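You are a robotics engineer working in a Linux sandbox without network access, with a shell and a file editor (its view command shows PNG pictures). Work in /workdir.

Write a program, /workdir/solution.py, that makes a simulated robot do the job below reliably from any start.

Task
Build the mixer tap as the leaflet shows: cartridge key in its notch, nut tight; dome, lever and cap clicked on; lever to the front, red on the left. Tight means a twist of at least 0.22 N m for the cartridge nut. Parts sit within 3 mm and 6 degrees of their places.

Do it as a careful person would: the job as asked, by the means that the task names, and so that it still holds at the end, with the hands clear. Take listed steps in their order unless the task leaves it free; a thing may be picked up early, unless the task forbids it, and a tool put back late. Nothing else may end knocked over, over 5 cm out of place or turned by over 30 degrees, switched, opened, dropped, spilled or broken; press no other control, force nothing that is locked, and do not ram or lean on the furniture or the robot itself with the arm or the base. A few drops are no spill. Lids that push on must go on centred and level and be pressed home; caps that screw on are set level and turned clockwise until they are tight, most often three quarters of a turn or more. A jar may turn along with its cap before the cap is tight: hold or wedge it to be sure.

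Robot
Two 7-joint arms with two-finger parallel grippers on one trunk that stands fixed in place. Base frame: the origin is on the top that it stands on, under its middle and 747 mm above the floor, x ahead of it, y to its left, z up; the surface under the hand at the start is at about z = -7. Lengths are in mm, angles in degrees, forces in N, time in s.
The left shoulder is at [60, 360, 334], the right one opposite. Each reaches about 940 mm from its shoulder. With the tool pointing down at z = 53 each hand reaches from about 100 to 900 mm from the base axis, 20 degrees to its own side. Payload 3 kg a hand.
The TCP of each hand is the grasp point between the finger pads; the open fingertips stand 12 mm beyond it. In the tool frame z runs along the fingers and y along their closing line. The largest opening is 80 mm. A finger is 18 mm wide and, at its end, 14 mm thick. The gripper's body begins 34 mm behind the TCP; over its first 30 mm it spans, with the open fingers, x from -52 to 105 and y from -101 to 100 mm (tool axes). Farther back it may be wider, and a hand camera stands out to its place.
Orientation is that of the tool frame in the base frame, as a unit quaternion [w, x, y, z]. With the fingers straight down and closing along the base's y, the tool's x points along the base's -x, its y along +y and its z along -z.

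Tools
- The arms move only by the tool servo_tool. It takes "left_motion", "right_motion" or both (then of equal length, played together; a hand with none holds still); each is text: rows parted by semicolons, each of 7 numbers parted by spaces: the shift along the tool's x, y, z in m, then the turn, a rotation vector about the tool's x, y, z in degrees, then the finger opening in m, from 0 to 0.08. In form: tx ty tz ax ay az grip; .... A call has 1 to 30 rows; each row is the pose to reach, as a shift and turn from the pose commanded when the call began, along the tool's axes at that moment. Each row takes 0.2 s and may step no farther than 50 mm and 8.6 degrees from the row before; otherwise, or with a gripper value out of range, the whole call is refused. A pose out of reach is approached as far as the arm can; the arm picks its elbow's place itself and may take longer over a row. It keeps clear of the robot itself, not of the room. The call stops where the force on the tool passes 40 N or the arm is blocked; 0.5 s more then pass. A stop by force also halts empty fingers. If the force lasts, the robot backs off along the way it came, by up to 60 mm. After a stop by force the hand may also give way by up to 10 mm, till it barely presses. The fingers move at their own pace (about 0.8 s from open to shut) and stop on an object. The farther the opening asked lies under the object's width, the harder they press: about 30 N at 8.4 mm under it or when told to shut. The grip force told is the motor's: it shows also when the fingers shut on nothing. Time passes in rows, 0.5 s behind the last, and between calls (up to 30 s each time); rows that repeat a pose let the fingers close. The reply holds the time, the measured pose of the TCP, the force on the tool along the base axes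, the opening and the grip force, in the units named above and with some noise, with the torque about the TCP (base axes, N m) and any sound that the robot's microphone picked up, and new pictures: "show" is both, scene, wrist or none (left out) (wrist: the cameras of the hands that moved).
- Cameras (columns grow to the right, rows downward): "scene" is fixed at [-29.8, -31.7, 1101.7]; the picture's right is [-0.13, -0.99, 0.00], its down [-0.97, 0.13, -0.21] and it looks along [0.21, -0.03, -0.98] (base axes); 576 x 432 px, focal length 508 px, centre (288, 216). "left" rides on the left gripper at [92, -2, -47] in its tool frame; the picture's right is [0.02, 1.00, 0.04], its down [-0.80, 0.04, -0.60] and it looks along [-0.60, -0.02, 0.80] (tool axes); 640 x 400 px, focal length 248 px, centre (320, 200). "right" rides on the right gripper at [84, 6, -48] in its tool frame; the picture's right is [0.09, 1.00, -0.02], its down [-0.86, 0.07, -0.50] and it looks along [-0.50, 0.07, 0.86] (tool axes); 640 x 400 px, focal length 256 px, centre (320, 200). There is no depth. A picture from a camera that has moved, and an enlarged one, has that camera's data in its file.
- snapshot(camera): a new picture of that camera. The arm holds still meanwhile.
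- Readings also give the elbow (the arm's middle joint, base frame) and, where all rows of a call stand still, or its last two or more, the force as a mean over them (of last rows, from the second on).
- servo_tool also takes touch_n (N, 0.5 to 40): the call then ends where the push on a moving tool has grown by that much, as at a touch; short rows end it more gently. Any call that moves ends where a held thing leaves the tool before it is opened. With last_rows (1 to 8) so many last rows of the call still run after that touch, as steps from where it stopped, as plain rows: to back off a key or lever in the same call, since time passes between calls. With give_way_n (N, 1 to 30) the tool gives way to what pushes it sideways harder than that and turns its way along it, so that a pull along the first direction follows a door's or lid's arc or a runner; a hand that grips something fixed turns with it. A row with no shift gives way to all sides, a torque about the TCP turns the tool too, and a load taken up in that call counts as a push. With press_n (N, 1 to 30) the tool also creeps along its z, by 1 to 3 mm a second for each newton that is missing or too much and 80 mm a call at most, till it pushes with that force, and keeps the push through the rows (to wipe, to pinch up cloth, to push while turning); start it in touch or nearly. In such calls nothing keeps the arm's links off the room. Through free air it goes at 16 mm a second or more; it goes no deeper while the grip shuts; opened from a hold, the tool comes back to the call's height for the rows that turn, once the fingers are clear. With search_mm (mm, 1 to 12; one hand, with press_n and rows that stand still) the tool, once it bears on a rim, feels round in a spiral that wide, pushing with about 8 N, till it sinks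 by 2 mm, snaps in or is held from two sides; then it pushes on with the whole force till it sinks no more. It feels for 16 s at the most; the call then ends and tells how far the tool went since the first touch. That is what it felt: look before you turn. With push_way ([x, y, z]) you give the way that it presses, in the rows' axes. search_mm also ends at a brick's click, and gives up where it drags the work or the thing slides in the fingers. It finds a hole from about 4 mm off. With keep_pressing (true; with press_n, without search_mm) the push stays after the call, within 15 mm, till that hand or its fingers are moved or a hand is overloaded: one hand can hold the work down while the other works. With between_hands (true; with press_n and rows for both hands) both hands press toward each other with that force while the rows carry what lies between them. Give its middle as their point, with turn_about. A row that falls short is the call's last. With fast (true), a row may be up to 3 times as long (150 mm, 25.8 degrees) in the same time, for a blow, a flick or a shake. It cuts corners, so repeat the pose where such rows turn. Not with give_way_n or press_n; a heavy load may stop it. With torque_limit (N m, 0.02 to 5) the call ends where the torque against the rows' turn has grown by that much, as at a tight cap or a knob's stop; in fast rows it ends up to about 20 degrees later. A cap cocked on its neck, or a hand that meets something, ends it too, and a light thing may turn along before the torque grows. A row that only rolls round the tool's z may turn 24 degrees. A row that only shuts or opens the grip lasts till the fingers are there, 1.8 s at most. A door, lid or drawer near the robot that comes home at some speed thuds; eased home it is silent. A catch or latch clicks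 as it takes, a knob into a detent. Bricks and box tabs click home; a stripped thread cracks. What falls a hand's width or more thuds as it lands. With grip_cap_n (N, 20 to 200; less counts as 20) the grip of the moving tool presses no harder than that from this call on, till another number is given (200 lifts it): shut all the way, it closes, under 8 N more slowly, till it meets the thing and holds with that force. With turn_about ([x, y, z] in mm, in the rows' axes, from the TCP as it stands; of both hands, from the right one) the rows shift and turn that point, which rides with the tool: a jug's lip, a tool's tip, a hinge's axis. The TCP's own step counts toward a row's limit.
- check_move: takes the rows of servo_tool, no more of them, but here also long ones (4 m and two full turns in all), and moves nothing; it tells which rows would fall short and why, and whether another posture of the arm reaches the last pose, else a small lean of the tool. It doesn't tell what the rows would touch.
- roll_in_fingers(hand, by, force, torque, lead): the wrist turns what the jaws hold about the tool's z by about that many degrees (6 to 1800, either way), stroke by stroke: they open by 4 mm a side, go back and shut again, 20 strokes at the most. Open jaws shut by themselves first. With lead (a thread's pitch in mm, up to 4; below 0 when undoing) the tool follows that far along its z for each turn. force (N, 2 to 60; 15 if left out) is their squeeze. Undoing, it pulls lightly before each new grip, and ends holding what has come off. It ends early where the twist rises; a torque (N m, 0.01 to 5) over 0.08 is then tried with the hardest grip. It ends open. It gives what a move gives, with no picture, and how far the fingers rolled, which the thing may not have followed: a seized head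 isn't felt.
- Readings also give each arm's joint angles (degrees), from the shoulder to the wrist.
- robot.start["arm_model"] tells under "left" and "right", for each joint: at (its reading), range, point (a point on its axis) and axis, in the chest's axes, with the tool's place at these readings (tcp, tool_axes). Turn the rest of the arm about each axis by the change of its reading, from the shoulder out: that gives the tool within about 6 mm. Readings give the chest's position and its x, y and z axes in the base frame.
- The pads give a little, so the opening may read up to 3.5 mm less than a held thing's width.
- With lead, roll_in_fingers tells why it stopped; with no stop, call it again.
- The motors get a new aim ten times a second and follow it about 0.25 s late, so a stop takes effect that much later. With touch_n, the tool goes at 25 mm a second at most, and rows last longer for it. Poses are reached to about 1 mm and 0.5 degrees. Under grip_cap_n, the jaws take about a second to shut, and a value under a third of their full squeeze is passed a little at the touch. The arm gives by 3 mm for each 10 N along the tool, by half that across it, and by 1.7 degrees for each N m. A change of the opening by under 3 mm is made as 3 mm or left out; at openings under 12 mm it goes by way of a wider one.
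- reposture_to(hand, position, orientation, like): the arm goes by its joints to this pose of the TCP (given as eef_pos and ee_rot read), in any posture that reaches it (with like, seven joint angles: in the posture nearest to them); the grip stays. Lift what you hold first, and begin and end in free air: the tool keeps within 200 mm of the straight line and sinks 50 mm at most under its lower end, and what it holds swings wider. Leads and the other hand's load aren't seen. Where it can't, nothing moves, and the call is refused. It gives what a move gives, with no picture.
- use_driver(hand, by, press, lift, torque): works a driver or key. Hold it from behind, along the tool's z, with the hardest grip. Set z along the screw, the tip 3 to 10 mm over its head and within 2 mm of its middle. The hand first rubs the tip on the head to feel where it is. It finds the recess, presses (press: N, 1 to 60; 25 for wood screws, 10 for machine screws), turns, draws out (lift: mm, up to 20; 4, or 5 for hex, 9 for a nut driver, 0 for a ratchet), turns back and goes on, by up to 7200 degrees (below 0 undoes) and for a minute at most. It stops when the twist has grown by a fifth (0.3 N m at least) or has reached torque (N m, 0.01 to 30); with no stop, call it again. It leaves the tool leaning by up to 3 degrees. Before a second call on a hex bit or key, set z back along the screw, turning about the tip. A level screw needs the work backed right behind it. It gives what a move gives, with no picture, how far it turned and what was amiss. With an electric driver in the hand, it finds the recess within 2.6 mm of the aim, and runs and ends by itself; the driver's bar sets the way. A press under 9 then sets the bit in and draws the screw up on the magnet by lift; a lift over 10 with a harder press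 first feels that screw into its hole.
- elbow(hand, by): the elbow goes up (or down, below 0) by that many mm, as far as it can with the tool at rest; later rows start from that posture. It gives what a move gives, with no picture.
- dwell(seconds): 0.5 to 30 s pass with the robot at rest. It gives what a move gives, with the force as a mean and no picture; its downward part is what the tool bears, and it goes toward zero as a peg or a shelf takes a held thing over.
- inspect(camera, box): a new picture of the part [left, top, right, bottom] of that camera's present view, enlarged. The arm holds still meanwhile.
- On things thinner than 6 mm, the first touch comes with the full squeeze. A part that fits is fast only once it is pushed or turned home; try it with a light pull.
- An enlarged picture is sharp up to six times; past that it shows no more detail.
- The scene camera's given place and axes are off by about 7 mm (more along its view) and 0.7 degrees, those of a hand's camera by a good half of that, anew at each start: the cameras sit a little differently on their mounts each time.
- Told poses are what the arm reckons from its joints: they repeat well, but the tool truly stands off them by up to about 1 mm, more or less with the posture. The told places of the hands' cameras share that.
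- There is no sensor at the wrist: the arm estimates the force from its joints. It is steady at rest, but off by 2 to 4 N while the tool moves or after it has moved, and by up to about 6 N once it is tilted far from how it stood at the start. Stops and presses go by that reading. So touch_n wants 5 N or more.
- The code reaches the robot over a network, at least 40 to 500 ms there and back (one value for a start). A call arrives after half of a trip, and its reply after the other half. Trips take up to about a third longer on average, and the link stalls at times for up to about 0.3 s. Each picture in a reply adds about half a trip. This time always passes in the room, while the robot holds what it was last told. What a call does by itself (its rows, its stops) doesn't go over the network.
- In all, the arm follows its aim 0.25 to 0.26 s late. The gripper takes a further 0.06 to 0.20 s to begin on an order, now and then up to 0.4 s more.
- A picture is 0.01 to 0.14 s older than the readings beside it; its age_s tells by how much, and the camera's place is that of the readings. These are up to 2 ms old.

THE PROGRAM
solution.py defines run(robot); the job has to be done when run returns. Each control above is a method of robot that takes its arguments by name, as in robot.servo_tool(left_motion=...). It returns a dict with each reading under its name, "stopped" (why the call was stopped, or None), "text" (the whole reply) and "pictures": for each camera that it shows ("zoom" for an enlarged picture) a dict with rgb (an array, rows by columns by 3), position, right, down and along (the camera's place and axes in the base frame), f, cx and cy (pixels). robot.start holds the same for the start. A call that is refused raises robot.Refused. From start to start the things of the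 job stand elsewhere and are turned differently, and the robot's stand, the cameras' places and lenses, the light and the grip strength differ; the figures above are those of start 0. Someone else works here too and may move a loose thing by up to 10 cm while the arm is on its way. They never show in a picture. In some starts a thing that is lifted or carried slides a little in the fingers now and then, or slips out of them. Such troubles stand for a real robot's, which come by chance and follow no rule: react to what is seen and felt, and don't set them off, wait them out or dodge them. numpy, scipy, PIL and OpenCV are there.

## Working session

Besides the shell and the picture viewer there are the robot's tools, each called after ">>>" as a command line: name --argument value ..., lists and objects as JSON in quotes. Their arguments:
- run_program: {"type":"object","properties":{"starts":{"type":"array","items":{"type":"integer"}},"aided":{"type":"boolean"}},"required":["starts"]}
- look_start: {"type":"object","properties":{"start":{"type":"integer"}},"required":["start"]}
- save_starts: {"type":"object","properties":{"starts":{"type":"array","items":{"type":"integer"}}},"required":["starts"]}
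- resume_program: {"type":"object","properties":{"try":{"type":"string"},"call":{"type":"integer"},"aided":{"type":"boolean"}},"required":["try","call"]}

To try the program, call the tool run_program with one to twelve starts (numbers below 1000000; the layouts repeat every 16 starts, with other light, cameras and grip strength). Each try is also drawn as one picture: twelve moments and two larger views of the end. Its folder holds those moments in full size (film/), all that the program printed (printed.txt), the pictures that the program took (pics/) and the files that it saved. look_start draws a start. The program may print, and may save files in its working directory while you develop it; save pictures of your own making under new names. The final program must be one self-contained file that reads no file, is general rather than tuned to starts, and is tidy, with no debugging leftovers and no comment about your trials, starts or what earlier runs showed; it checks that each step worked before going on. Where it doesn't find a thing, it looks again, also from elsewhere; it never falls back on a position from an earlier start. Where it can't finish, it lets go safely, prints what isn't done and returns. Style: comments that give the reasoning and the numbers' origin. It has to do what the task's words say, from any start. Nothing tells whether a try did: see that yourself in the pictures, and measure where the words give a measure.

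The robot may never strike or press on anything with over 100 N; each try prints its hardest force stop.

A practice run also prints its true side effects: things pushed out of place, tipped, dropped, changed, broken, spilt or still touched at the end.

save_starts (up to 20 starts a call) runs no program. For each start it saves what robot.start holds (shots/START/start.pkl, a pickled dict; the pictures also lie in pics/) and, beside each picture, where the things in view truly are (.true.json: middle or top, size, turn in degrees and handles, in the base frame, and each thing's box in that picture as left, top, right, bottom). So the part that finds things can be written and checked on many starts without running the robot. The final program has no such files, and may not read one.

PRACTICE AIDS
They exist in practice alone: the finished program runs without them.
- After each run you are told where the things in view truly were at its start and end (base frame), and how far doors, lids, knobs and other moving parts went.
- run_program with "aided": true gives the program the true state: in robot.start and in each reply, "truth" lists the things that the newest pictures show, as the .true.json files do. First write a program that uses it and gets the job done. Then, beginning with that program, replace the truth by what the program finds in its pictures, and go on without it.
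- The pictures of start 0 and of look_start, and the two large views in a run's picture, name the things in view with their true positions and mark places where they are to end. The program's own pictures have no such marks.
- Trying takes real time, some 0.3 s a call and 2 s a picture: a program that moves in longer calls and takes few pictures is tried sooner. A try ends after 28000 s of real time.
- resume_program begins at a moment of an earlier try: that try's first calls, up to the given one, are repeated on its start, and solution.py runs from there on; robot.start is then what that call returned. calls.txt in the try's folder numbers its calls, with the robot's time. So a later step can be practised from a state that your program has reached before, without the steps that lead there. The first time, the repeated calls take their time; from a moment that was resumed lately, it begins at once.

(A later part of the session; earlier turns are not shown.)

```bash
cd /workdir && cat src/7_job.py
```

```text
# --------------------------------------------------------------------------------------------
# The job
# --------------------------------------------------------------------------------------------

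@dataclass
class Step:
    """One of the leaflet's steps. Heights are those of the part's origin over the body's rim;
    they follow from the shapes, stacked as the leaflet shows."""
    kind: str
    name: str
    tips: float   # where the fingertips go, from the part's origin
    width: float  # the part's width there
    entry: float  # the height at which its close fit begins
    seat: float   # the height at which it is home
    short: float  # how far over the seat it comes to rest on its thread or catch
    slack: float  # from how far over the seat it can safely be pressed or screwed home
    push: float   # the force with which it is slid on; seals and close fits drag by up to 12 N
    span: float   # the opening at which the fingertips can press on its top
    facing: float = None  # where its x points, counted from the tap's back; None if it is round
    clicks: bool = False
    out: float = 0.0  # how far out from its axis it is gripped


# The fingertips stay over a ring's lower face, or they would catch its stand as well. The
# spout's and the lever's overhang needs the whole length of the pads.
STEPS = [
    Step('ring', 'lower glide ring', -6.0, 51.4, 6.2, -53.5, 0.0, 55, 18, 44),
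    Step('spout', 'spout', -22.0, 51.3, 35.5, -17.8, 0.0, 30, 18, 44, facing=180),
    Step('ring', 'upper glide ring', -6.0, 51.4, 6.2, -11.4, 0.0, 12, 18, 44),
    Step('cartridge', 'cartridge', 1.5, 22.8, 33.8, 3.0, 0.0, 4, 22, 0, facing=0),
    Step('nut', 'cartridge nut', -14.0, 46.6, 19.8, 7.1, 4.9, 8, 10, 27),
    Step('stop', 'heat stop ring', -7.5, 32.6, 23.6, 14.7, 0.0, 6, 18, 25),
    Step('dome', 'dome', -19.5, 53.2, 34.4, 16.6, 1.5, 4.5, 10, 28, clicks=True),
    Step('lever', 'lever', -22.0, 45.4, 60.1, 45.8, 1.5, 4.5, 10, 16, facing=180, clicks=True),
    Step('cap', 'red and blue cap', -7.5, 17.6, 58.8, 53.2, 1.5, 4, 10, 0, facing=90, clicks=True),
]
# Where their hubs are hemmed in, the spout can be moved by its tube and the lever by its handle.
SPARE_GRIPS = dict(spout=dict(out=48.0, tips=-23.0, width=20.9),
                   lever=dict(out=44.0, tips=-13.0, width=21.0))

PLAY = 9.0    # how much wider than a part the fingers open
HOVER = 60.0  # how far over its grip a part is looked at
GIVE = 0.45   # mm for each N by which the aim has to lie beyond what the tool pushes on
CLOSE = 1.8   # a part this near to a height has got there: arm and pictures err by under 1 mm
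CLICK = 32.0  # catches take up to 25 N, and the force reading may be some 4 N off


@dataclass
class Plan(Way):
    step: Step
    thing: Thing
    grip: np.ndarray  # the hand's pose in the part's frame
    goal: np.ndarray  # the part's pose on the tap; None if the grip only serves to move it

    @property
    def begun(self):
        return apart(self.arm.pose, self.poses[0]) < 16


class Job(Bench):
    def __init__(self, robot):
        super().__init__(robot)
        self.troubles = (Trouble, robot.Refused)
        self.to_do = list(STEPS)
        self.held = None    # the plan for the part in hand
        self.fast = False   # whether the last part on the tap has clicked or come tight
        self.stale = False  # whether the last survey may no longer hold

    def build(self):
        self.persist(self.prepare)
        while self.to_do:
            if self.to_do[0].kind == 'spout':
                with contextlib.suppress(*self.troubles):
                    self.persist(self.make_room, tries=3)
            self.persist(self.fit, self.to_do[0])
            self.to_do.pop(0)

    def persist(self, action, *arguments, tries=8):
        for tries_left in reversed(range(tries)):
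            try:
                return action(*arguments)
            except self.troubles as trouble:
                self.stale = True
                self.unlucky += [self.chosen] if self.chosen else []
                self.free_hands()
                if not tries_left:
                    raise
                print(f'Trying again: {trouble}')

    def prepare(self):
        self.rims = {}
        self.go_aloft()
        for arm in self.arms:
            arm.calibrate()
        views = self.overviews()
        self.survey(views, [])
        for arm in self.arms:
            self.measure_tap(arm)
        self.survey(views, [step.kind for step in STEPS])  # now that the kit's scale is known
        self.stale = False

    def find(self, step):
        """The loose parts that would do for a step."""
        wanted = [other.kind for other in self.to_do]
        # Unless both rings are seen, one may be on the tap already, hidden from the camera.
        needed = wanted.count(step.kind) if self.pending else 1
        if self.stale or [thing.kind for thing in self.loose].count(step.kind) < needed:
            self.go_aloft()
            self.survey(self.overviews(), wanted)
            self.stale = False
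        things = [thing for thing in self.loose if thing.kind == step.kind]
        if len(things) < needed:
            raise Trouble(f'the {step.name} is not in sight')
        return things

    def make_room(self):
        """Moves parts away that would be hard to get at under the spout and the lever."""
        for count, step in enumerate(self.to_do):
            coming = [self.seated(other) for other in self.to_do[:count]]
            for thing in self.find(step):
                now, then = (min((plan.cost for plan in self.plans(step, thing, also)), default=999)
                             for also in ([], coming))
                if then > np.clip(now + 20, 40, 120):
                    self.take(step, [thing])
                    self.set_down()

    def fit(self, step):
        """One try at a step, from wherever the last try has left it."""
        on_tap = self.pending and self.gauge(step)
        if not on_tap or self.askew(step):
            self.take(step, [self.pending] if on_tap else self.find(step))
            if self.held.goal is None:
                self.take(step, [self.set_down()])
            self.put()
            on_tap = self.gauge(step)
        for efforts in range(4):
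            if not on_tap or self.askew(step):
                raise Trouble(f'the {step.name} does not sit on the tap as it should')
            if self.is_home(step, efforts):
                self.fitted[-1] = self.seated(step)
                return
            self.fast = self.screw(step) if step.kind == 'nut' else self.press(step)
            on_tap = self.gauge(step)
        raise Trouble(f'the {step.name} does not go home')

    @property
    def pending(self):
        """The part of the present step, once it has been let go over the tap."""
        return self.fitted[-1] if len(self.fitted) + len(self.to_do) > len(STEPS) else None

    def seated(self, step):
        """A step's part in its seat. The tap's back is square to the long side of its base; the
        cartridge goes by the notch itself."""
        back = heading((self.body if step.kind == 'cartridge' else self.base).pose[:3, 0])
        position = raised(self.body.pose, self.scale * step.seat)[:3, 3]
        return Thing(self.model(step.kind), posed(position, back + (step.facing or 0)))

    # ---- Choosing a grip

    def over(self, step):
        """How far over its seat a part hangs well clear of the tap."""
        seated = self.seated(step)
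        return self.top() + 18 + seated.model.height - seated.pose[2, 3]

    def short(self, step, grip):
        """How far over its seat a part is let go. The palm has to stay off the body's rim."""
        palm = apply(grip, [(x, 0, -34) for x in (-22, 22)])[:, 2].min()
        return max(4 - palm - self.scale * step.seat, step.short)

    def grips_for(self, step, fingers):
        """Sets of grips that differ by their yaw alone, each with its cost. The hand may tilt
        about the closing line, and beside an obstacle it may use just one half of its pads."""
        # The pads' grooves hold the spout's hub against its overhang best at these angles.
        yaws = range(0, 360, 180 if step.out else 45 if step.kind == 'spout' else 15)
        for tilt, spot in itertools.product(range(-30, 61, 10), ((0, 0, 0), (4, 0, 9), (-4, 0, 9))):
            tilted = DOWN @ turn(y=tilt) @ inverse(shift(*spot))
            height = self.scale * step.tips - apply(tilted, fingers)[:, 2].min()
            yield (abs(tilt) + 5 * (tilt != 0) + 24 * any(spot),
                   {yaw: shift(self.scale * step.out, 0, height) @ turn(z=yaw) @ tilted for yaw in yaws})

    def plans(self, step, thing, also=()):
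        """The ways to take a part, and to fit it with the same grip where that can be done."""
        fingers = finger_points(self.scale * step.width + PLAY)
        at_part = self.terrain([thing], [thing] if step.out else [], also)
        at_tap = self.terrain([self.body, *self.fitted, *also], [thing], also)
        goal, over = self.seated(step).pose, self.over(step)
        for arm, (toll, grips) in itertools.product(self.arms, self.grips_for(step, fingers)):
            ends = {yaw: raised(goal @ grip, self.short(step, grip)) for yaw, grip in grips.items()}
            end_costs = {yaw: effort(arm, end, fingers, at_tap, over) for yaw, end in ends.items()}
            twists = {yaw: arm.twist(end) for yaw, end in ends.items()}
            for yaw, grip in grips.items():
                start = thing.pose @ grip
                poses, twist = [raised(start, z) for z in (HOVER, 0, 110)], arm.twist(start)
                cost = effort(arm, start, fingers, at_tap if thing in self.fitted else at_part, 110)
                cost += toll + 0.02 * (gap(arm.pose, start) + abs(twist - arm.twist(arm.pose)))
                if step.kind == 'cartridge':  # the neck must not hide the key from the camera
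                    cost += 40 * ramp(abs(wrap(yaw)), 80, 40)
                yield Plan(cost + 60, arm, poses, step, thing, grip, None)
                if lean(grip @ DOWN) < 35 and not step.out:
                    end = min(grips if step.facing is None else [yaw],
                              key=lambda other: end_costs[other] + 0.01 * abs(twists[other] - twist))
                    yield Plan(cost + end_costs[end], arm, [*poses, raised(ends[end], over), ends[end]],
                               step, thing, grip, goal @ turn(z=end - yaw))
        if step.kind in SPARE_GRIPS and not step.out:
            for plan in self.plans(replace(step, **SPARE_GRIPS[step.kind]), thing, also):
                yield replace(plan, cost=plan.cost + 40)

    def choose(self, step, things, reluctance=0):
        """The easiest plan. Those for which a hand has to move first cost that much more."""
        plans = [plan for thing in things for plan in self.plans(step, thing) if plan.cost < np.inf]
        for plan in plans:
            plan.cost += 0 if plan.begun else reluctance
        return self.easiest(plans, step.name)

    # ---- Taking a part, and setting it down

    def approach(self, step, things):
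        """Brings a hand over a part and measures it. The closer look may call for another
        grip, and then for another look."""
        plan = self.choose(step, things)
        for reluctance in (10, 40, 200, 200):
            arm, thing = plan.arm, plan.thing
            arm.opening = WIDE
            self.travel(arm, plan.poses[0])
            if not self.locate([arm.look(*thing.ball(8))], thing):
                self.mistaken.append(thing)
                raise Trouble(f'the {step.name} is not where it was seen')
            plan = self.choose(step, [thing], reluctance)
            if plan.begun:
                return plan
        raise Trouble(f'no steady way to take the {step.name}')

    def take(self, step, things):
        plan = self.approach(step, things)
        step, arm, thing, start = plan.step, plan.arm, plan.thing, plan.poses[1]
        arm.set_opening(self.scale * step.width + PLAY)
        near = thing.top() - thing.pose[2, 3] - self.scale * step.tips + 6
        arm.move(thing.pose @ shift(z=near) @ plan.grip, pace=5, touch_n=8)
        if arm.go(start, pace=3, touch_n=8) and apart(arm.pose, start) > 4:
            raise Trouble(f'the fingers met something on their way to the {step.name}')
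        arm.set_opening(0)
        plan.grip = inverse(thing.pose) @ arm.pose
        self.check_hold(plan)
        arm.move(thing.pose @ shift(z=20) @ plan.grip, pace=4)  # off its stand
        if not self.grips(plan):
            arm.go(start, pace=3, touch_n=6)
            raise Trouble(f'the {step.name} slipped')
        if self.pending:
            self.fitted.pop()
        self.loose = [other for other in self.loose if other is not thing]
        self.held = plan
        arm.load, arm.clicked = [apply(inverse(plan.grip), thing.underside())], False

    def grips(self, plan):
        """Whether the opening is the part's width, less what the pads give."""
        return -4 < plan.arm.width - self.scale * plan.step.width < 1.5

    def check_hold(self, plan):
        """Measures how a part sits in the fingers: they centre it, but it may slide or pivot
        between them. Returns how far it has moved."""
        arm, thing, before = plan.arm, plan.thing, inverse(plan.grip)
        if not self.grips(plan):
            raise Trouble(f'the {plan.step.name} is not between the fingers')
        thing.pose = arm.pose @ before
        view = arm.look(*thing.ball(10, core=True))
        centred = shift(y=-before[1, 3]) @ before
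        guesses = [arm.pose @ turn(y=tip) @ centred for tip in range(-30, 31, 3)]
        pose, share = match([view], thing.model, guesses, (7, 0.8, 8), (4, 0.5, 4, 1, 8, 2),
                            keep=6, axes=arm.pose[:3, :3])
        if share < SEEN:
            raise Trouble(f'the {plan.step.name} does not sit well in the fingers')
        thing.pose, plan.grip = pose, inverse(pose) @ arm.pose
        return apart(before, inverse(plan.grip))

    def resting_places(self, plan):
        """Ways to set the held part down on the bare top, where either hand will get at it."""
        arm, thing = plan.arm, plan.thing
        terrain = self.terrain(also=[self.seated(step) for step in self.to_do])
        fingers, room = finger_points(WIDE), distance_from(terrain.heights > self.table)
        tip = 13 * (thing.kind == 'spout')
        z = self.table + thing.model.height + thing.model.radius * np.radians(tip)
        for x, y, yaw in itertools.product(range(250, 500, 40), range(-440, 441, 40), range(0, 360, 45)):
            pose = posed((x, y, z), yaw, tip)
            free = room[COARSE.index(apply(pose, thing.underside()))].min()
            if free > 25:
                end = pose @ plan.grip
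                cost = effort(arm, end, fingers, terrain, 110) + max(110 - free, 0)
                cost += 0.03 * (gap(arm.pose, end) + abs(y) + abs(arm.twist(end) - arm.twist(arm.pose)))
                yield Way(cost, arm, [raised(end, 45), end])

    def set_down(self):
        """Sets the held part down on a free spot, and returns it."""
        plan, arm = self.held, self.held.arm
        over, end = self.easiest(self.resting_places(plan), 'table').poses
        self.travel(arm, over)
        arm.push(raised(end, -5), 6, pace=2.5)
        self.let_go(self.loose)
        return plan.thing

    def let_go(self, things):
        """Opens and lifts the hand; its part now counts among those things."""
        plan, arm = self.held, self.held.arm
        plan.thing.pose = arm.pose @ inverse(plan.grip)
        things.append(plan.thing)
        self.held, arm.load = None, []
        arm.set_opening(max(arm.width, self.scale * plan.step.width) + PLAY)
        top = self.top() if things is self.fitted else plan.thing.top()
        arm.go(raised(arm.aim, top + 30 - arm.aim[2, 3]), pace=8)
        self.fast = arm.clicked and plan.step.clicks

    def free_hands(self):
        """After a trouble: sets down what is held, and opens and lifts the hands."""
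        if self.held:
            plan, arm = self.held, self.held.arm
            at_tap = gap(arm.pose, self.body.pose) < 20
            holds_tap = at_tap and not self.grips(plan) and arm.pose[2, 3] < self.top() + TIP
            for _ in range(3):
                if self.held and arm.width > 3 and not holds_tap:
                    with contextlib.suppress(*self.troubles):
                        self.set_down()
            if self.held:  # what was lost over the tap may well have fallen into place
                self.let_go(self.fitted if at_tap else [])
        for arm in self.arms:
            if arm.pose[2, 3] < (self.top() if self.body else 0) + 15:
                arm.set_opening(max(arm.opening, arm.width + PLAY * (arm.opening == 0)))
                arm.go(raised(arm.aim, 45), pace=8)

    # ---- Fitting it

    def over_seat(self, height):
        """The hand's pose when the part that it holds is that far over its seat."""
        plan = self.held
        return self.trued(plan.arm, raised(plan.goal @ plan.grip, height))

    def put(self):
        """Carries the held part over the tap, starts it gently, and slides it on. It is never
        forced: where it sticks, it is lifted and measured again."""
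        plan, step, arm = self.held, self.held.step, self.held.arm
        if plan.goal is None:
            raise Trouble(f'no grip on the {step.name} serves to fit it')
        over, started = self.over(step), self.scale * (step.entry - step.seat) - 4
        self.travel(arm, self.over_seat(over))
        for more in (0, 4, 8):
            for _ in range(3):
                if self.check_hold(plan) < 2.5:
                    break
                arm.move(self.over_seat(over), pace=5, touch_n=8)
            arm.move(self.over_seat(over - 10), pace=4, touch_n=8)
            short = self.short(step, plan.grip)
            if self.lower(started, 10 + more) and self.lower(short, step.push + more, short == step.short):
                self.let_go(self.fitted)
                return
            arm.move(self.over_seat(over), pace=3)
        raise Trouble(f'the {step.name} does not go on')

    def lower(self, height, force, bearing=True):
        """Lowers the held part to a height over its seat, and bears on it there. Where it
        catches on an edge it is jiggled, a little wider each time. Returns whether it got there."""
        plan, arm = self.held, self.held.arm
        goal, caught, sizes = self.over_seat(height), np.inf, []
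        while True:
            arm.push(raised(goal, -GIVE * force * bearing), force)
            if not self.grips(plan):
                raise Trouble(f'the {plan.step.name} slipped')
            left = arm.pose[2, 3] - goal[2, 3]
            if left < caught - 2.5:  # this is another edge
                caught, sizes = left, [0.8, 1.4, 2.0]
            if left < CLOSE or not sizes:
                return left < CLOSE
            self.jiggle(sizes.pop(0))

    def jiggle(self, size):
        """Circles the held part and turns it to and fro, under a push of 6 N."""
        arm = self.held.arm
        axis, poses = (arm.aim @ inverse(self.held.grip))[:3, 3], []
        for angle in np.linspace(0, 4 * np.pi, 25):
            radius = size * min(angle, 4 * np.pi - angle, 2) / 2
            poses.append(shift(*axis + (radius * np.cos(angle), radius * np.sin(angle), -6 * GIVE))
                         @ turn(z=4 * size * np.sin(angle / 2)) @ shift(*-axis) @ arm.aim)
        arm.servo(poses)

    # ---- Getting it home

    def over_tap(self, z, opening, yaw=None):
        """Brings a hand upright over the tap, turned about as asked, from where it can go down
        to z. Returns its arm, and its pose down there."""
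        terrain, fingers = self.terrain([self.body, *self.fitted]), finger_points(opening)
        lift, ways = self.top() + 30 - z, []
        for arm, more in itertools.product(self.arms, range(-180, 180, 15)):
            upright = turn(z=more + (hand_yaw(arm.pose) if yaw is None else yaw)) @ DOWN
            pose = self.trued(arm, placed(upright, (*self.body.pose[:2, 3], z)))
            cost = effort(arm, pose, fingers, terrain, lift) + 0.05 * abs(more)
            ways.append(Way(cost + 0.02 * gap(arm.pose, pose), arm, [raised(pose, lift), pose]))
        way = self.easiest(ways, 'tap')
        way.arm.opening = opening
        self.travel(way.arm, way.poses[0])
        return way.arm, way.poses[1]

    def gauge(self, step):
        """Measures the pending part on the tap. Returns whether it was seen there."""
        seated, others = self.seated(step), [self.body, *self.fitted[:-1]]
        screens = [(other.model, other.pose) for other in others]
        core = self.model(step.kind, screens=screens, round_only=True)
        highest = max(other.top() for other in others) + core.height + 5 - seated.pose[2, 3]
        fits, yaw = [], None
        for margin in (14, 25):
            arm, _ = self.over_tap(self.top() + 30, WIDE, yaw)
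            view, yaw = arm.look(*seated.ball(margin, core=True)), hand_yaw(arm.pose) + 80
            view.moved(arm.pose @ inverse(self.trued(arm, arm.pose)))
            near = [raised(seated.pose, z) for z in (0, 4, 8)]
            fits.append((*match([view], core, near, (0.8, 0.8, 2.4), (0.5, 0.5, 3, 2, 2, 0)), view))
            if fits[-1][1] < 0.6:
                far = [raised(seated.pose, z) @ turn(x, y) for z in np.arange(0, highest, 8)
                       for x in range(-21, 22, 7) for y in range(-21, 22, 7)]
                fits.append((*match([view], core, far, (6, 6, 4), (4, 4, 4, 5, 5, 0), 1.5, 8), view))
            if fits[-1][1] > 0.6:
                break
        pose, share, view = max(fits, key=lambda fit: fit[1])
        if share < SEEN or pose[2, 3] < seated.pose[2, 3] - 3.5:  # that is the part below it
            return False
        if step.facing is not None and step.kind != 'spout':
            model = self.model(step.kind, screens=screens)
            pose, _ = best_turn([view], model, [pose @ turn(z=yaw) for yaw in range(0, 360, 2)])
            pose, _ = refine([view], model, pose, (0.5, 0.5, 1, 1, 1, 20))
        self.pending.pose = pose
        return True

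    def excess(self, step):
        """How far over its seat the pending part was seen."""
        return self.pending.pose[2, 3] - self.seated(step).pose[2, 3]

    def askew(self, step):
        """Whether the pending part has to come off again."""
        pose, seat = self.pending.pose, self.seated(step).pose
        if self.fast or (step.kind == 'ring' and self.excess(step) < step.slack):
            return False
        turned = abs(wrap(heading(pose[:3, 0]) - heading(seat[:3, 0])))
        return (self.excess(step) > step.slack or gap(pose, seat) > 3 or lean(pose) > 8
                or (step.facing is not None and turned > (4 if step.kind == 'cap' else 8)))

    def is_home(self, step, efforts):
        excess = self.excess(step)
        if step.kind == 'nut':
            return self.fast and excess < CLOSE
        if step.clicks:  # a click that wasn't heard has to be seen, after a second press
            return excess < 3 if self.fast else excess < CLOSE and efforts > 1
        return excess < (25 if step is STEPS[0] else CLOSE)  # the spout pushes this ring on

    def press(self, step):
        """Presses on the pending part with the fingertips. Returns whether it clicked."""
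        pose, force = self.pending.pose, CLICK if step.clicks else step.push + 4
        yaw = heading(pose[:3, 2]) + 90 if lean(pose) > 4 else None  # a finger on the higher side
        arm, touch = self.over_tap(self.pending.top(step.span) + TIP, self.scale * step.span, yaw)
        over, palm = arm.aim, touch[2, 3] + 30 - self.body.pose[2, 3]
        arm.clicked = False
        arm.go(raised(touch, 4), pace=4, touch_n=8)
        arm.push(raised(touch, -min(self.excess(step) + GIVE * force + 1, palm)), force)
        arm.move(over, pace=12)
        return arm.clicked

    def screw(self, step):
        """Screws the nut down. Returns whether it held against 0.4 N m, twice running: that is
        well over the 0.22 asked for, yet under what the pads can pass on."""
        z = self.pending.pose[2, 3] + self.scale * step.tips + TIP
        arm, grip = self.over_tap(z, self.scale * step.width + PLAY)
        arm.move(grip, pace=5, touch_n=10)
        if self.fast:  # tight though not down, so it is cocked on its thread
            arm.roll(-400, lead=-1.5)
        tight = False
        for _ in range(6):  # the thread has about four turns of 1.5 mm
            tight = arm.roll(600, lead=1.5, torque=0.4) and arm.reply['fingers rolled'] < 20
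            if tight:
                break
        arm.move(raised(arm.aim, self.top() + 30 - arm.aim[2, 3]), pace=12)
        return tight


def run(robot):
    job = Job(robot)
    try:
        job.build()
        print('The tap is built.')
    except job.troubles as trouble:
        print(f'Giving up: {trouble}')
        print('Not done:', ', '.join(step.name for step in job.to_do))
    for arm in job.arms:
        with contextlib.suppress(*job.troubles):
            job.park(arm)
```

```bash
cd /workdir && cat src/1_head.py src/2_shapes.py src/4_survey.py
```

```text
"""Builds the mixer tap of the leaflet with a two-armed robot.

Each hand first calibrates its camera on its own finger pads. The table is then surveyed from
above, and the nine parts are fitted in the leaflet's order. Every part is measured by matching
a model of its edges to close pictures: before the grip, in the hand, and again in its seat.

Lengths are in mm, angles in degrees, forces in N. Poses are 4 x 4 matrices in the base frame.
"""
import contextlib
import functools
import itertools
import re
from dataclasses import dataclass, field, replace

import cv2
import numpy as np
from scipy.ndimage import maximum_filter1d
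from scipy.spatial.transform import Rotation


# --------------------------------------------------------------------------------------------
# Poses
# --------------------------------------------------------------------------------------------

def shift(x=0.0, y=0.0, z=0.0):
    pose = np.eye(4)
    pose[:3, 3] = x, y, z
    return pose


def turn(x=0.0, y=0.0, z=0.0):
    """The turn by a rotation vector."""
    pose = np.eye(4)
    pose[:3, :3] = cv2.Rodrigues(np.radians([float(x), float(y), float(z)]))[0]
    return pose


def placed(pose, position):
    """The same orientation at another position."""
    pose = pose.copy()
    pose[:3, 3] = position
    return pose


def raised(pose, by):
    return shift(z=by) @ pose


def inverse(pose):
    return np.linalg.inv(pose)


def apply(pose, points):
    return np.asarray(points, float) @ pose[:3, :3].T + pose[:3, 3]


def rotation_vector(pose):
    return Rotation.from_matrix(pose[:3, :3]).as_rotvec(degrees=True)


def unit(vectors):
    return vectors / (np.linalg.norm(vectors, axis=-1, keepdims=True) + 1e-12)


def heading(vector):
    return float(np.degrees(np.arctan2(vector[1], vector[0])))


def wrap(angle):
    return (angle + 180.0) % 360.0 - 180.0


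def lean(pose):
    """The angle between a pose's z axis and the vertical."""
    return float(np.degrees(np.arccos(np.clip(pose[2, 2], -1.0, 1.0))))


def gap(a, b):
    """The distance between two poses as seen from above."""
    return float(np.linalg.norm(a[:2, 3] - b[:2, 3]))


class Trouble(Exception):
    """A step didn't work out; it may be tried again."""


# --------------------------------------------------------------------------------------------
# The parts' shapes
# --------------------------------------------------------------------------------------------

def around(radius, z, count=16, start=0.0, end=360.0):
    """Points on a level arc."""
    angles = np.radians(start + (np.arange(count) + 0.5) * (end - start) / count)
    return np.c_[radius * np.cos(angles), radius * np.sin(angles), np.full(count, float(z))]


def between(a, b, count=8):
    return np.linspace(np.array(a, float), np.array(b, float), count)


def mirrored(*lines):
    """Lines together with their images across the plane y = 0."""
    return [(np.multiply(a, (1, s, 1)), np.multiply(b, (1, s, 1)))
            for a, b in lines for s in (1, -1)]


@dataclass
class Shape:
    """What shows of a part. Its origin is the middle of its main top face, z is its axis and x
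    points to its one-sided feature (notch, tube, key, handle, red half).

    The sizes were triangulated from close pictures. All parts of a kit share one scale, which
    is measured on the tap's body.
    """
    height: float                                  # from its foot up to the origin
    circles: list                                  # edges: (radius, z), the two plainest first
    solids: list                                   # (inner radius, outer radius, bottom, top)
    colours: list                                  # (name, points), the same all round
    lines: list = field(default_factory=list)      # straight edges: (end, end)
    rods: list = field(default_factory=list)       # cylinders seen in outline: (end, end, radius)
    marks: list = field(default_factory=list)      # (name, points) that tell where x points
    limb: list = field(default_factory=list)       # balls (middle, radius) round what sticks out


SHAPES = {
    'base': Shape(
        height=31.0,
        circles=[],
        solids=[(0, 21.0, 0.0, 65.0)],
        colours=[('white', around(36.0, 0.0))],
        lines=mirrored(((49.2, 5, -1), (49.2, 65, -1)), ((-49.2, 5, -1), (-49.2, 65, -1)),
                       ((-40, 73.8, -1), (40, 73.8, -1))),
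        marks=[('white', np.r_[between((-38, 64, 0), (38, 64, 0)), between((-38, -64, 0), (38, -64, 0))])]),
    'body': Shape(
        height=96.3,
        circles=[(20.7, -1.0), (17.7, -1.1), (20.0, 0.0), (18.8, 0.0)],
        solids=[(17.7, 20.7, -60.0, -0.5)],
        colours=[('reddish', around(12.0, 0.0)), ('reddish', around(19.3, 0.0)),
                 ('white', around(36.0, -65.0))],
        lines=mirrored(((17.4, 3.5, -1.5), (17.4, 3.5, -11.0)),
                       ((18.3, 3.5, 0.0), (19.9, 3.5, 0.0))),
        rods=[((0, 0, -3), (0, 0, -55), 20.7)]),
    'ring': Shape(
        height=6.2,
        circles=[(25.7, 0.0), (21.15, -1.1), (25.7, -6.2), (21.15, -5.1)],
        solids=[(21.15, 25.7, -6.2, 0.0)],
        colours=[('white', around(23.7, 0.0)), ('lit', around(8.0, 0.0)),
                 ('ground', around(32.0, -6.0))]),
    'spout': Shape(
        height=35.5,
        circles=[(25.65, 0.0), (21.2, -1.2), (22.05, 0.0), (21.15, -34.3)],
        solids=[(21.15, 25.65, -35.5, 0.0)],
        colours=[('other', around(23.8, 0.0)), ('ground', around(32.0, 0.0)),
                 ('ground', around(15.0, 0.0))],
        rods=[((38, 0, -16.9), (92, 0, 5.8), 8.8)],
        marks=[('grey', between((40, 0, -14), (72, 0, -1))), ('grey', between((78, 0, 2), (110, 0, 10))),
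               ('ground', np.r_[between((45, 15, -14), (110, 15, 8)),
                                between((45, -15, -14), (110, -15, 8))])],
        limb=[((35, 0, -18), 11), ((50, 0, -12), 11), ((65, 0, -6), 11), ((80, 0, 1), 11),
              ((95, 0, 7), 11), ((110, 0, 6), 12), ((121, 0, -2), 12), ((122, 0, -12), 12)]),
    'cartridge': Shape(
        height=33.8,
        circles=[(17.3, 0.0), (11.4, 12.8), (17.45, -21.3), (17.45, -26.7), (17.2, -33.3)],
        solids=[(0, 17.3, -33.8, 0.0), (0, 11.4, 0.0, 12.8), (0, 6.0, 12.8, 30.0)],
        colours=[('blue', around(14.6, 0.0)), ('white', around(9.0, 12.8))],
        lines=mirrored(((15.9, 2.6, 0), (20.3, 2.6, 0)), ((20.7, 0.2, 0), (20.7, 2.2, 0)),
                       ((15.5, 0.2, 0), (15.5, 2.2, 0))),
        rods=[((0, 0, -2), (0, 0, -31), 17.3)],
        marks=[('warm', around(1.3, 0.0, 6) + (18.1, 0, 0))]),
    'nut': Shape(
        height=17.7,
        circles=[(23.3, 0.0), (12.15, -1.2), (12.95, 0.0), (12.15, -3.0), (23.3, -17.7)],
        solids=[(12.15, 23.3, -3.0, 0.0), (21.0, 23.3, -17.7, -2.0)],
        colours=[('reddish', around(15.0, 0.0)), ('reddish', around(21.0, 0.0)),
                 ('ground', around(31.0, -17.0))]),
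    'stop': Shape(
        height=7.8,
        circles=[(16.3, 0.0), (11.8, -0.9), (12.6, 0.0), (16.3, -7.8), (11.8, -6.8)],
        solids=[(11.8, 16.3, -7.8, 0.0)],
        colours=[('red', around(14.3, 0.0))]),
    'dome': Shape(
        height=27.3,
        circles=[(17.1, 0.0), (17.1, -10.0), (26.6, -27.3)],
        solids=[(17.1, 21.5, -10.0, 0.0), (21.0, 25.0, -10.0, -4.0), (23.6, 26.6, -27.3, -8.0)],
        colours=[('grey', around(19.5, -0.5)), ('ground', around(34.0, -27.0))],
        rods=[((0, 0, -11), (0, 0, -26), 26.6)]),
    'lever': Shape(
        height=27.1,
        circles=[(19.2, 0.0), (9.2, -0.8), (10.2, 0.0), (22.7, -4.0)],
        solids=[(9.2, 19.2, -8.0, 0.0), (9.2, 22.7, -27.1, -4.0)],
        colours=[('grey', around(14.5, 0.0)), ('ground', around(31.0, -27.0, 12, 50, 310))],
        lines=mirrored(((28, 11.35, -3.1), (82, 8.5, 3.5)), ((87.9, 0.5, 3.5), (87.9, 5, 3.5))),
        marks=[('grey', between((30, 4, -2), (82, 4, 4))),
               ('grey', between((30, -4, -2), (82, -4, 4)))],
        limb=[((32, 0, -4), 12), ((48, 0, -2), 11.5), ((64, 0, 0), 11), ((79, 0, 1), 10.5)]),
    'cap': Shape(
        height=13.0,
        circles=[(7.6, 0.0), (8.6, -0.3), (8.8, -12.2)],
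        solids=[(0, 8.8, -13.0, 0.0)],
        colours=[('other', around(4.5, 0.0)), ('ground', around(15.0, -13.0))],
        lines=mirrored(((0, 0.4, 0), (0, 6.8, 0))),
        rods=[((0, 0, -1.5), (0, 0, -11.5), 8.8)],
        marks=[('reddish', around(4.5, 0.0, 12, -85, 85)), ('bluish', around(4.5, 0.0, 12, 95, 265))]),
}

# A finger pad's plainest edges in the tool frame, with y counted from its gripping face: its
# two seams with the light finger, its upper rear edge, and the outline of its rounded tip.
PAD_EDGES = [((8.75, 9.42, -4.0), (8.75, 9.42, 8.5)), ((-7.5, 8.03, -5.5), (7.5, 8.03, -5.5)),
             ((-8.75, 0.8, -5.13), (-8.75, 7.4, -5.13)), ((7.7, 1.5, 10.96), (7.7, 8.6, 10.96))]
TIP = 12.0  # the fingertips beyond the TCP


# --------------------------------------------------------------------------------------------
# Finding things on the top
# --------------------------------------------------------------------------------------------

class Grid:
    """Square cells over all of the top that the hands reach: rows along x, columns along y."""
    corner = np.array([-160.0, -800.0])
    extent = np.array([900.0, 1600.0])

    def __init__(self, cell):
        self.cell = cell
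        self.shape = tuple((self.extent / cell).astype(int))
        self.xy = (self.corner + cell * np.indices(self.shape).transpose(1, 2, 0)).astype(np.float32)

    def index(self, points):
        cells = np.round((points[..., :2] - self.corner) / self.cell).astype(int)
        return tuple(np.moveaxis(np.clip(cells, 0, np.array(self.shape) - 1), -1, 0))

    def near(self, pose, radius):
        return np.linalg.norm(self.xy - np.float32(pose[:2, 3]), axis=-1) < radius

    def plan(self, view, image, z):
        """An image of a view, redrawn on the level plane at z."""
        square = np.float32([(0, 0), (1, 0), (0, 1), (1, 1)]) * 40 + view.tool[:2, 3]
        mapping = cv2.getPerspectiveTransform(
            view.project(np.c_[square, np.full(4, z)]).astype(np.float32),
            ((square - self.corner) / self.cell)[:, ::-1].astype(np.float32))
        return cv2.warpPerspective(image, mapping, self.shape[::-1])

    def stamp(self, points, values=1.0):
        """A filter that averages over these offsets."""
        half = int(abs(points[:, :2]).max() / self.cell) + 2
        kernel = np.zeros((2 * half + 1,) * 2, np.float32)
        np.add.at(kernel, tuple(np.round(points[:, :2] / self.cell + half).astype(int).T), values)
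        return kernel / len(points)

    def disc(self, radius):
        return cv2.getStructuringElement(cv2.MORPH_ELLIPSE, (2 * round(radius / self.cell) + 1,) * 2)

    def bar(self, depth, width, yaw):
        half = int(np.hypot(depth, width) / 2 / self.cell)
        cells = np.mgrid[-half:half + 1, -half:half + 1, 0:1][..., 0].transpose(1, 2, 0)
        local = apply(turn(z=-yaw), cells * self.cell)
        return np.all(abs(local) < (depth / 2, width / 2, 1), axis=-1).astype(np.uint8)


FINE, COARSE = Grid(1.25), Grid(2.5)


def likely_spots(view, model, z, allowed, count):
    """Where the view shows the circles and colours of a part's top face, if that lay at z."""
    directions = grain(*slopes_of(FINE.plan(view, view.image, z)), 1.4 if model.kind == 'spout' else 0.8)
    radii = [radius for radius, height in model.shape.circles[:2] if abs(height) < 2]
    rim = np.vstack([around(model.scale * radius, 0, 240) for radius in radii])
    wanted = doubled(unit(rim[:, 1::-1]))  # the plan's columns run along y
    edges = sum(cv2.filter2D(directions[..., k], -1, FINE.stamp(rim, wanted[:, k])) for k in (0, 1))
    score = edges * FINE.plan(view, view.clear, z) * np.kron(allowed, np.ones((2, 2), bool))
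    for name, patch in model.shape.colours:
        patch = model.scale * patch
        plan = FINE.plan(view, view.painted(name), z + patch[0, 2])
        score *= 0.2 + 0.8 * cv2.filter2D(plan, -1, FINE.stamp(patch))
    spots = []
    for _ in range(count):
        row, column = np.unravel_index(score.argmax(), score.shape)
        if score[row, column] > 0.03:
            spots.append(np.r_[FINE.xy[row, column], z])
        cv2.circle(score, (int(column), int(row)), int(model.radius / FINE.cell), 0, -1)
    return spots


def merit_of(views, model, pose):
    """How surely the views show that part there, from 0 to 1."""
    merits = []
    for view in views:
        points, tangents = model.edges(view, pose)
        colour = model.colour_fit(view, pose, model.shape.colours + model.shape.marks)
        if len(points) > 60 and colour is not None:
            merits.append(agreement(view, points, tangents, np.zeros((1, 3)), 0.3)[0] * colour)
    # Glare or a neighbour may spoil one view, so the best one counts for half.
    return float(max(merits) + np.mean(merits)) / 2 if merits else 0.0


# How high over the top a part's foot usually lies, and at most: the rings wait on stands.
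PERCHES = {'body': (0, 0), 'ring': (17, 20), 'stop': (17, 20), 'spout': (10, 35)}


def posed(position, yaw, tip=0.0):
    return placed(turn(z=yaw) @ turn(y=tip), position)


def sightings(views, model, table, allowed):
    """The likeliest places of an upright part in the allowed cells, as (merit, thing)."""
    usual, highest = PERCHES.get(model.kind, (0, 15))
    levels = table + model.height + np.arange(-8, highest + 9, 2.0)
    tips = (13, 0, 7, 18) if model.kind == 'spout' else (0,)  # it rests on its hub and its nose
    slack = (5, 5, 5, 3, 3, 8) if model.kind == 'spout' else (5, 5, 5, 0, 0, 8)
    yaws = range(0, 360, 5 if model.shape.limb else 15) if model.shape.marks else [0]
    for view in views:
        spots = likely_spots(view, model, table + usual + model.height, allowed, 8)
        roughs = [best_turn([view], model, [posed(spot, yaw, tips[0]) for yaw in yaws])[0]
                  for spot in spots]
        for rough in sorted(roughs, key=lambda pose: merit_of([view], model, pose))[-3:]:
            yaw, rim = heading(rough[:3, 0]), apply(rough, around(model.radius, 0))
            seeing = [other for other in views if other is view or other.covers(rim).all()]
            guesses = [posed(view.on_level(rough[:3, 3], z), yaw, tip)
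                       for tip in tips for z in levels]
            pose, _ = match(seeing, model, guesses, (1.5, 1.5, 0), slack, step=1.5, keep=1)
            if model.shape.marks:
                guesses = [posed(pose[:3, 3], yaw + more, tip)
                           for more in range(-16, 17, 2) for tip in tips]
                pose, _ = best_turn(seeing, model, guesses)
                pose, _ = refine(seeing, model, pose, slack, (2.5, 1.5, 1))
            yield merit_of(seeing, model, pose), Thing(model, pose)


BOARD = 8.0     # the thickness of the parts' board
FREE = -1000.0  # the height of a cell with nothing on it


def shown_as(views, name, z):
    """The coarse cells at level z that some view shows in that colour."""
    return np.any([COARSE.plan(view, view.painted(name) * view.clear, z) > 0.5 for view in views], axis=0)


def opened(mask, figure):
    """The parts of a mask that a figure fits into."""
    return cv2.morphologyEx(mask.astype(np.uint8), cv2.MORPH_OPEN, figure) > 0


def distance_from(mask):
    return COARSE.cell * cv2.distanceTransform((~mask).astype(np.uint8), cv2.DIST_L2, 5)


def robot_heights():
    """The robot's own post and arm bases over the coarse cells, measured in its pictures."""
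    x, y = COARSE.xy[..., 0], abs(COARSE.xy[..., 1])
    return np.max([12 * ((abs(x - 50) < 112) & (abs(y - 360) < 96)),
                   45 * (np.hypot(x, y) < 58),
                   107 * ((x < 74) & (y < 28)),
                   400 * ((x < 25) & (y < 25)),
                   400 * (np.hypot(np.maximum(x - 60, 0), y - 360) < 72)], axis=0)


def wall_heights(views, table):
    """The leaflet, and all beyond the top's far edge: wide areas where no view shows green.
    They are taken to rise from their near edge as the leaflet does, by a good 70 degrees, and
    on to a height that no hand crosses, for there may be a wall."""
    wood = opened(shown_as(views, 'warm', table + BOARD), COARSE.disc(30))
    covered = ~shown_as(views, 'green', table) & ~wood & (COARSE.xy[..., 0] > 360)
    wide = np.any([opened(covered, COARSE.bar(70, 220, yaw)) for yaw in range(-32, 33, 8)], axis=0)
    return np.minimum(np.cumsum(wide, axis=0) * COARSE.cell * np.tan(np.radians(72)), 500)


def ground_heights(views, table, walls, known):
    """The z of all but the tap and its parts, which cover the `known` cells. Whatever covers
    the top and is not the parts' wooden board is taken to be as high as a carton."""
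    wood = opened(shown_as(views, 'warm', table + BOARD), COARSE.disc(3))
    wood = ~opened(~wood, COARSE.disc(10))
    board = wood & (distance_from(opened(wood, COARSE.disc(45))) < 25)
    robot = robot_heights()
    apart_from_all = distance_from(known | board | (walls > 0) | (robot > 0)) > 45
    others = opened(~shown_as(views, 'green', table) & apart_from_all & (COARSE.xy[..., 0] > 200),
                    COARSE.disc(10))
    layers = (robot, 0), (walls, table), ((BOARD - 3) * board, table), (80 * others, table)
    return np.max([np.where(layer > 0, layer + foot, FREE) for layer, foot in layers], axis=0)


@dataclass(eq=False)
class Thing:
    model: Model
    pose: np.ndarray

    @property
    def kind(self):
        return self.model.kind

    def top(self, span=0.0):
        """The z of the top of its round core, outside of a circle that wide."""
        tops = [top for _, outer, _, top in self.model.shape.solids if outer > span / 2]
        return self.pose[2, 3] + self.model.scale * max(tops)

    def ball(self, margin, core=False):
        """The middle and the radius of a ball round it, or round its round core alone."""
        model = self.model
        more = 0 if core else (model.reach - model.radius) / 2
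        return apply(self.pose, (more, 0, -model.height / 3)), max(model.radius, model.height * 0.75) + more + margin

    def underside(self):
        """Points on its lower side, in its own frame."""
        model = self.model
        balls = [around(radius, -radius, 6) + middle for middle, radius in model.shape.limb]
        return np.vstack([around(model.radius, -model.height)] + [model.scale * ball for ball in balls])

    def heights(self, core=True):
        """The z of its upper side over the coarse cells."""
        model, result = self.model, np.full(COARSE.shape, FREE, np.float32)
        if self.kind == 'base':  # 100 x 149 mm, with a low screwed tab at either end
            x, y = np.moveaxis(abs((COARSE.xy - self.pose[:2, 3]) @ self.pose[:2, :2]), -1, 0)
            result[(x < 13) & (y < 94)] = self.pose[2, 3] - 24
            result[(x < 50 * model.scale) & (y < 74.5 * model.scale)] = self.pose[2, 3] + 1
            return result
        discs = [(np.add(middle, (0, 0, radius)), radius) for middle, radius in model.shape.limb]
        discs += [((0, 0, top), outer) for _, outer, _, top in model.shape.solids if core]
        for top, radius in discs:
            middle = shift(*model.world(self.pose, top))
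            inside = COARSE.near(middle, radius * model.scale)
            result[inside] = np.maximum(result[inside], middle[2, 3])
        return result


def box_points(x, y, z, spacing):
    """Points on the faces of a box that spans these ranges."""
    axes = [np.linspace(*span, int(abs(span[1] - span[0]) / spacing) + 2) for span in (x, y, z)]
    points = np.stack(np.meshgrid(*axes), -1).reshape(-1, 3)
    return points[np.any((points == points.min(0)) | (points == points.max(0)), axis=1)]


def finger_points(opening):
    """Both fingers in the tool frame: 18 x 14 mm at their rounded ends, bent outward above."""
    half = opening / 2
    one = np.vstack([box_points((-7, 7), (half, half + 14), (TIP - 1, TIP), 4),
                     box_points((-9, 9), (half, half + 14), (-6, TIP - 2), 4),
                     box_points((-10, 10), (half + 10, half + 23), (-22, -20), 6),
                     box_points((-11, 11), (half + 12, half + 32), (-34, -32), 6)])
    return np.vstack([one, one * (1, -1, 1)])


def hand_points(mount):
    """The rest of a hand in the tool frame, as measured in the other hand's pictures: its beam,
    the box on one side, the camera on its strut on the other, and the wrist."""
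    strut = between((25, 0, -93), apply(mount, (0, 0, -13)))
    return np.vstack([box_points((-22, 22), (-101, 101), (-100, -34), 9),
                      box_points((-52, -22), (-17, 17), (-83, -43), 8),
                      apply(mount, box_points((-14, 14), (-14, 14), (-27, 0), 8)),
                      strut + (0, 6, 6), strut + (0, -6, 6),
                      *(around(radius, z, 24) for radius, z in
                        ((46, -105), (60, -150), (65, -210), (65, -270)))])


class Terrain:
    """The heights of everything that a hand has to keep clear of."""

    def __init__(self, layers, floor):
        self.heights = np.max(layers, axis=0, initial=floor).astype(np.float32)
        self.grown = {}

    def overlap(self, points, margin):
        """How deep points lie in what stands within a margin round them."""
        if margin not in self.grown:
            self.grown[margin] = cv2.dilate(self.heights, COARSE.disc(margin))
        return float(np.max(self.grown[margin][COARSE.index(points)] - points[:, 2]))

    def room(self, pose, fingers, hand):
        """The room round a hand in steps from 0, where it would collide, to 5. A step is 2.5 mm
        at the fingers and twice that at the rest of the hand, whose shape is known less well."""
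        fingers, hand = apply(pose, fingers), apply(pose, hand)
        for step in range(5):
            if self.overlap(fingers, 2.5 * step) > -1 or self.overlap(hand, 5 * step) > -3 * step:
                return step
        return 5
```

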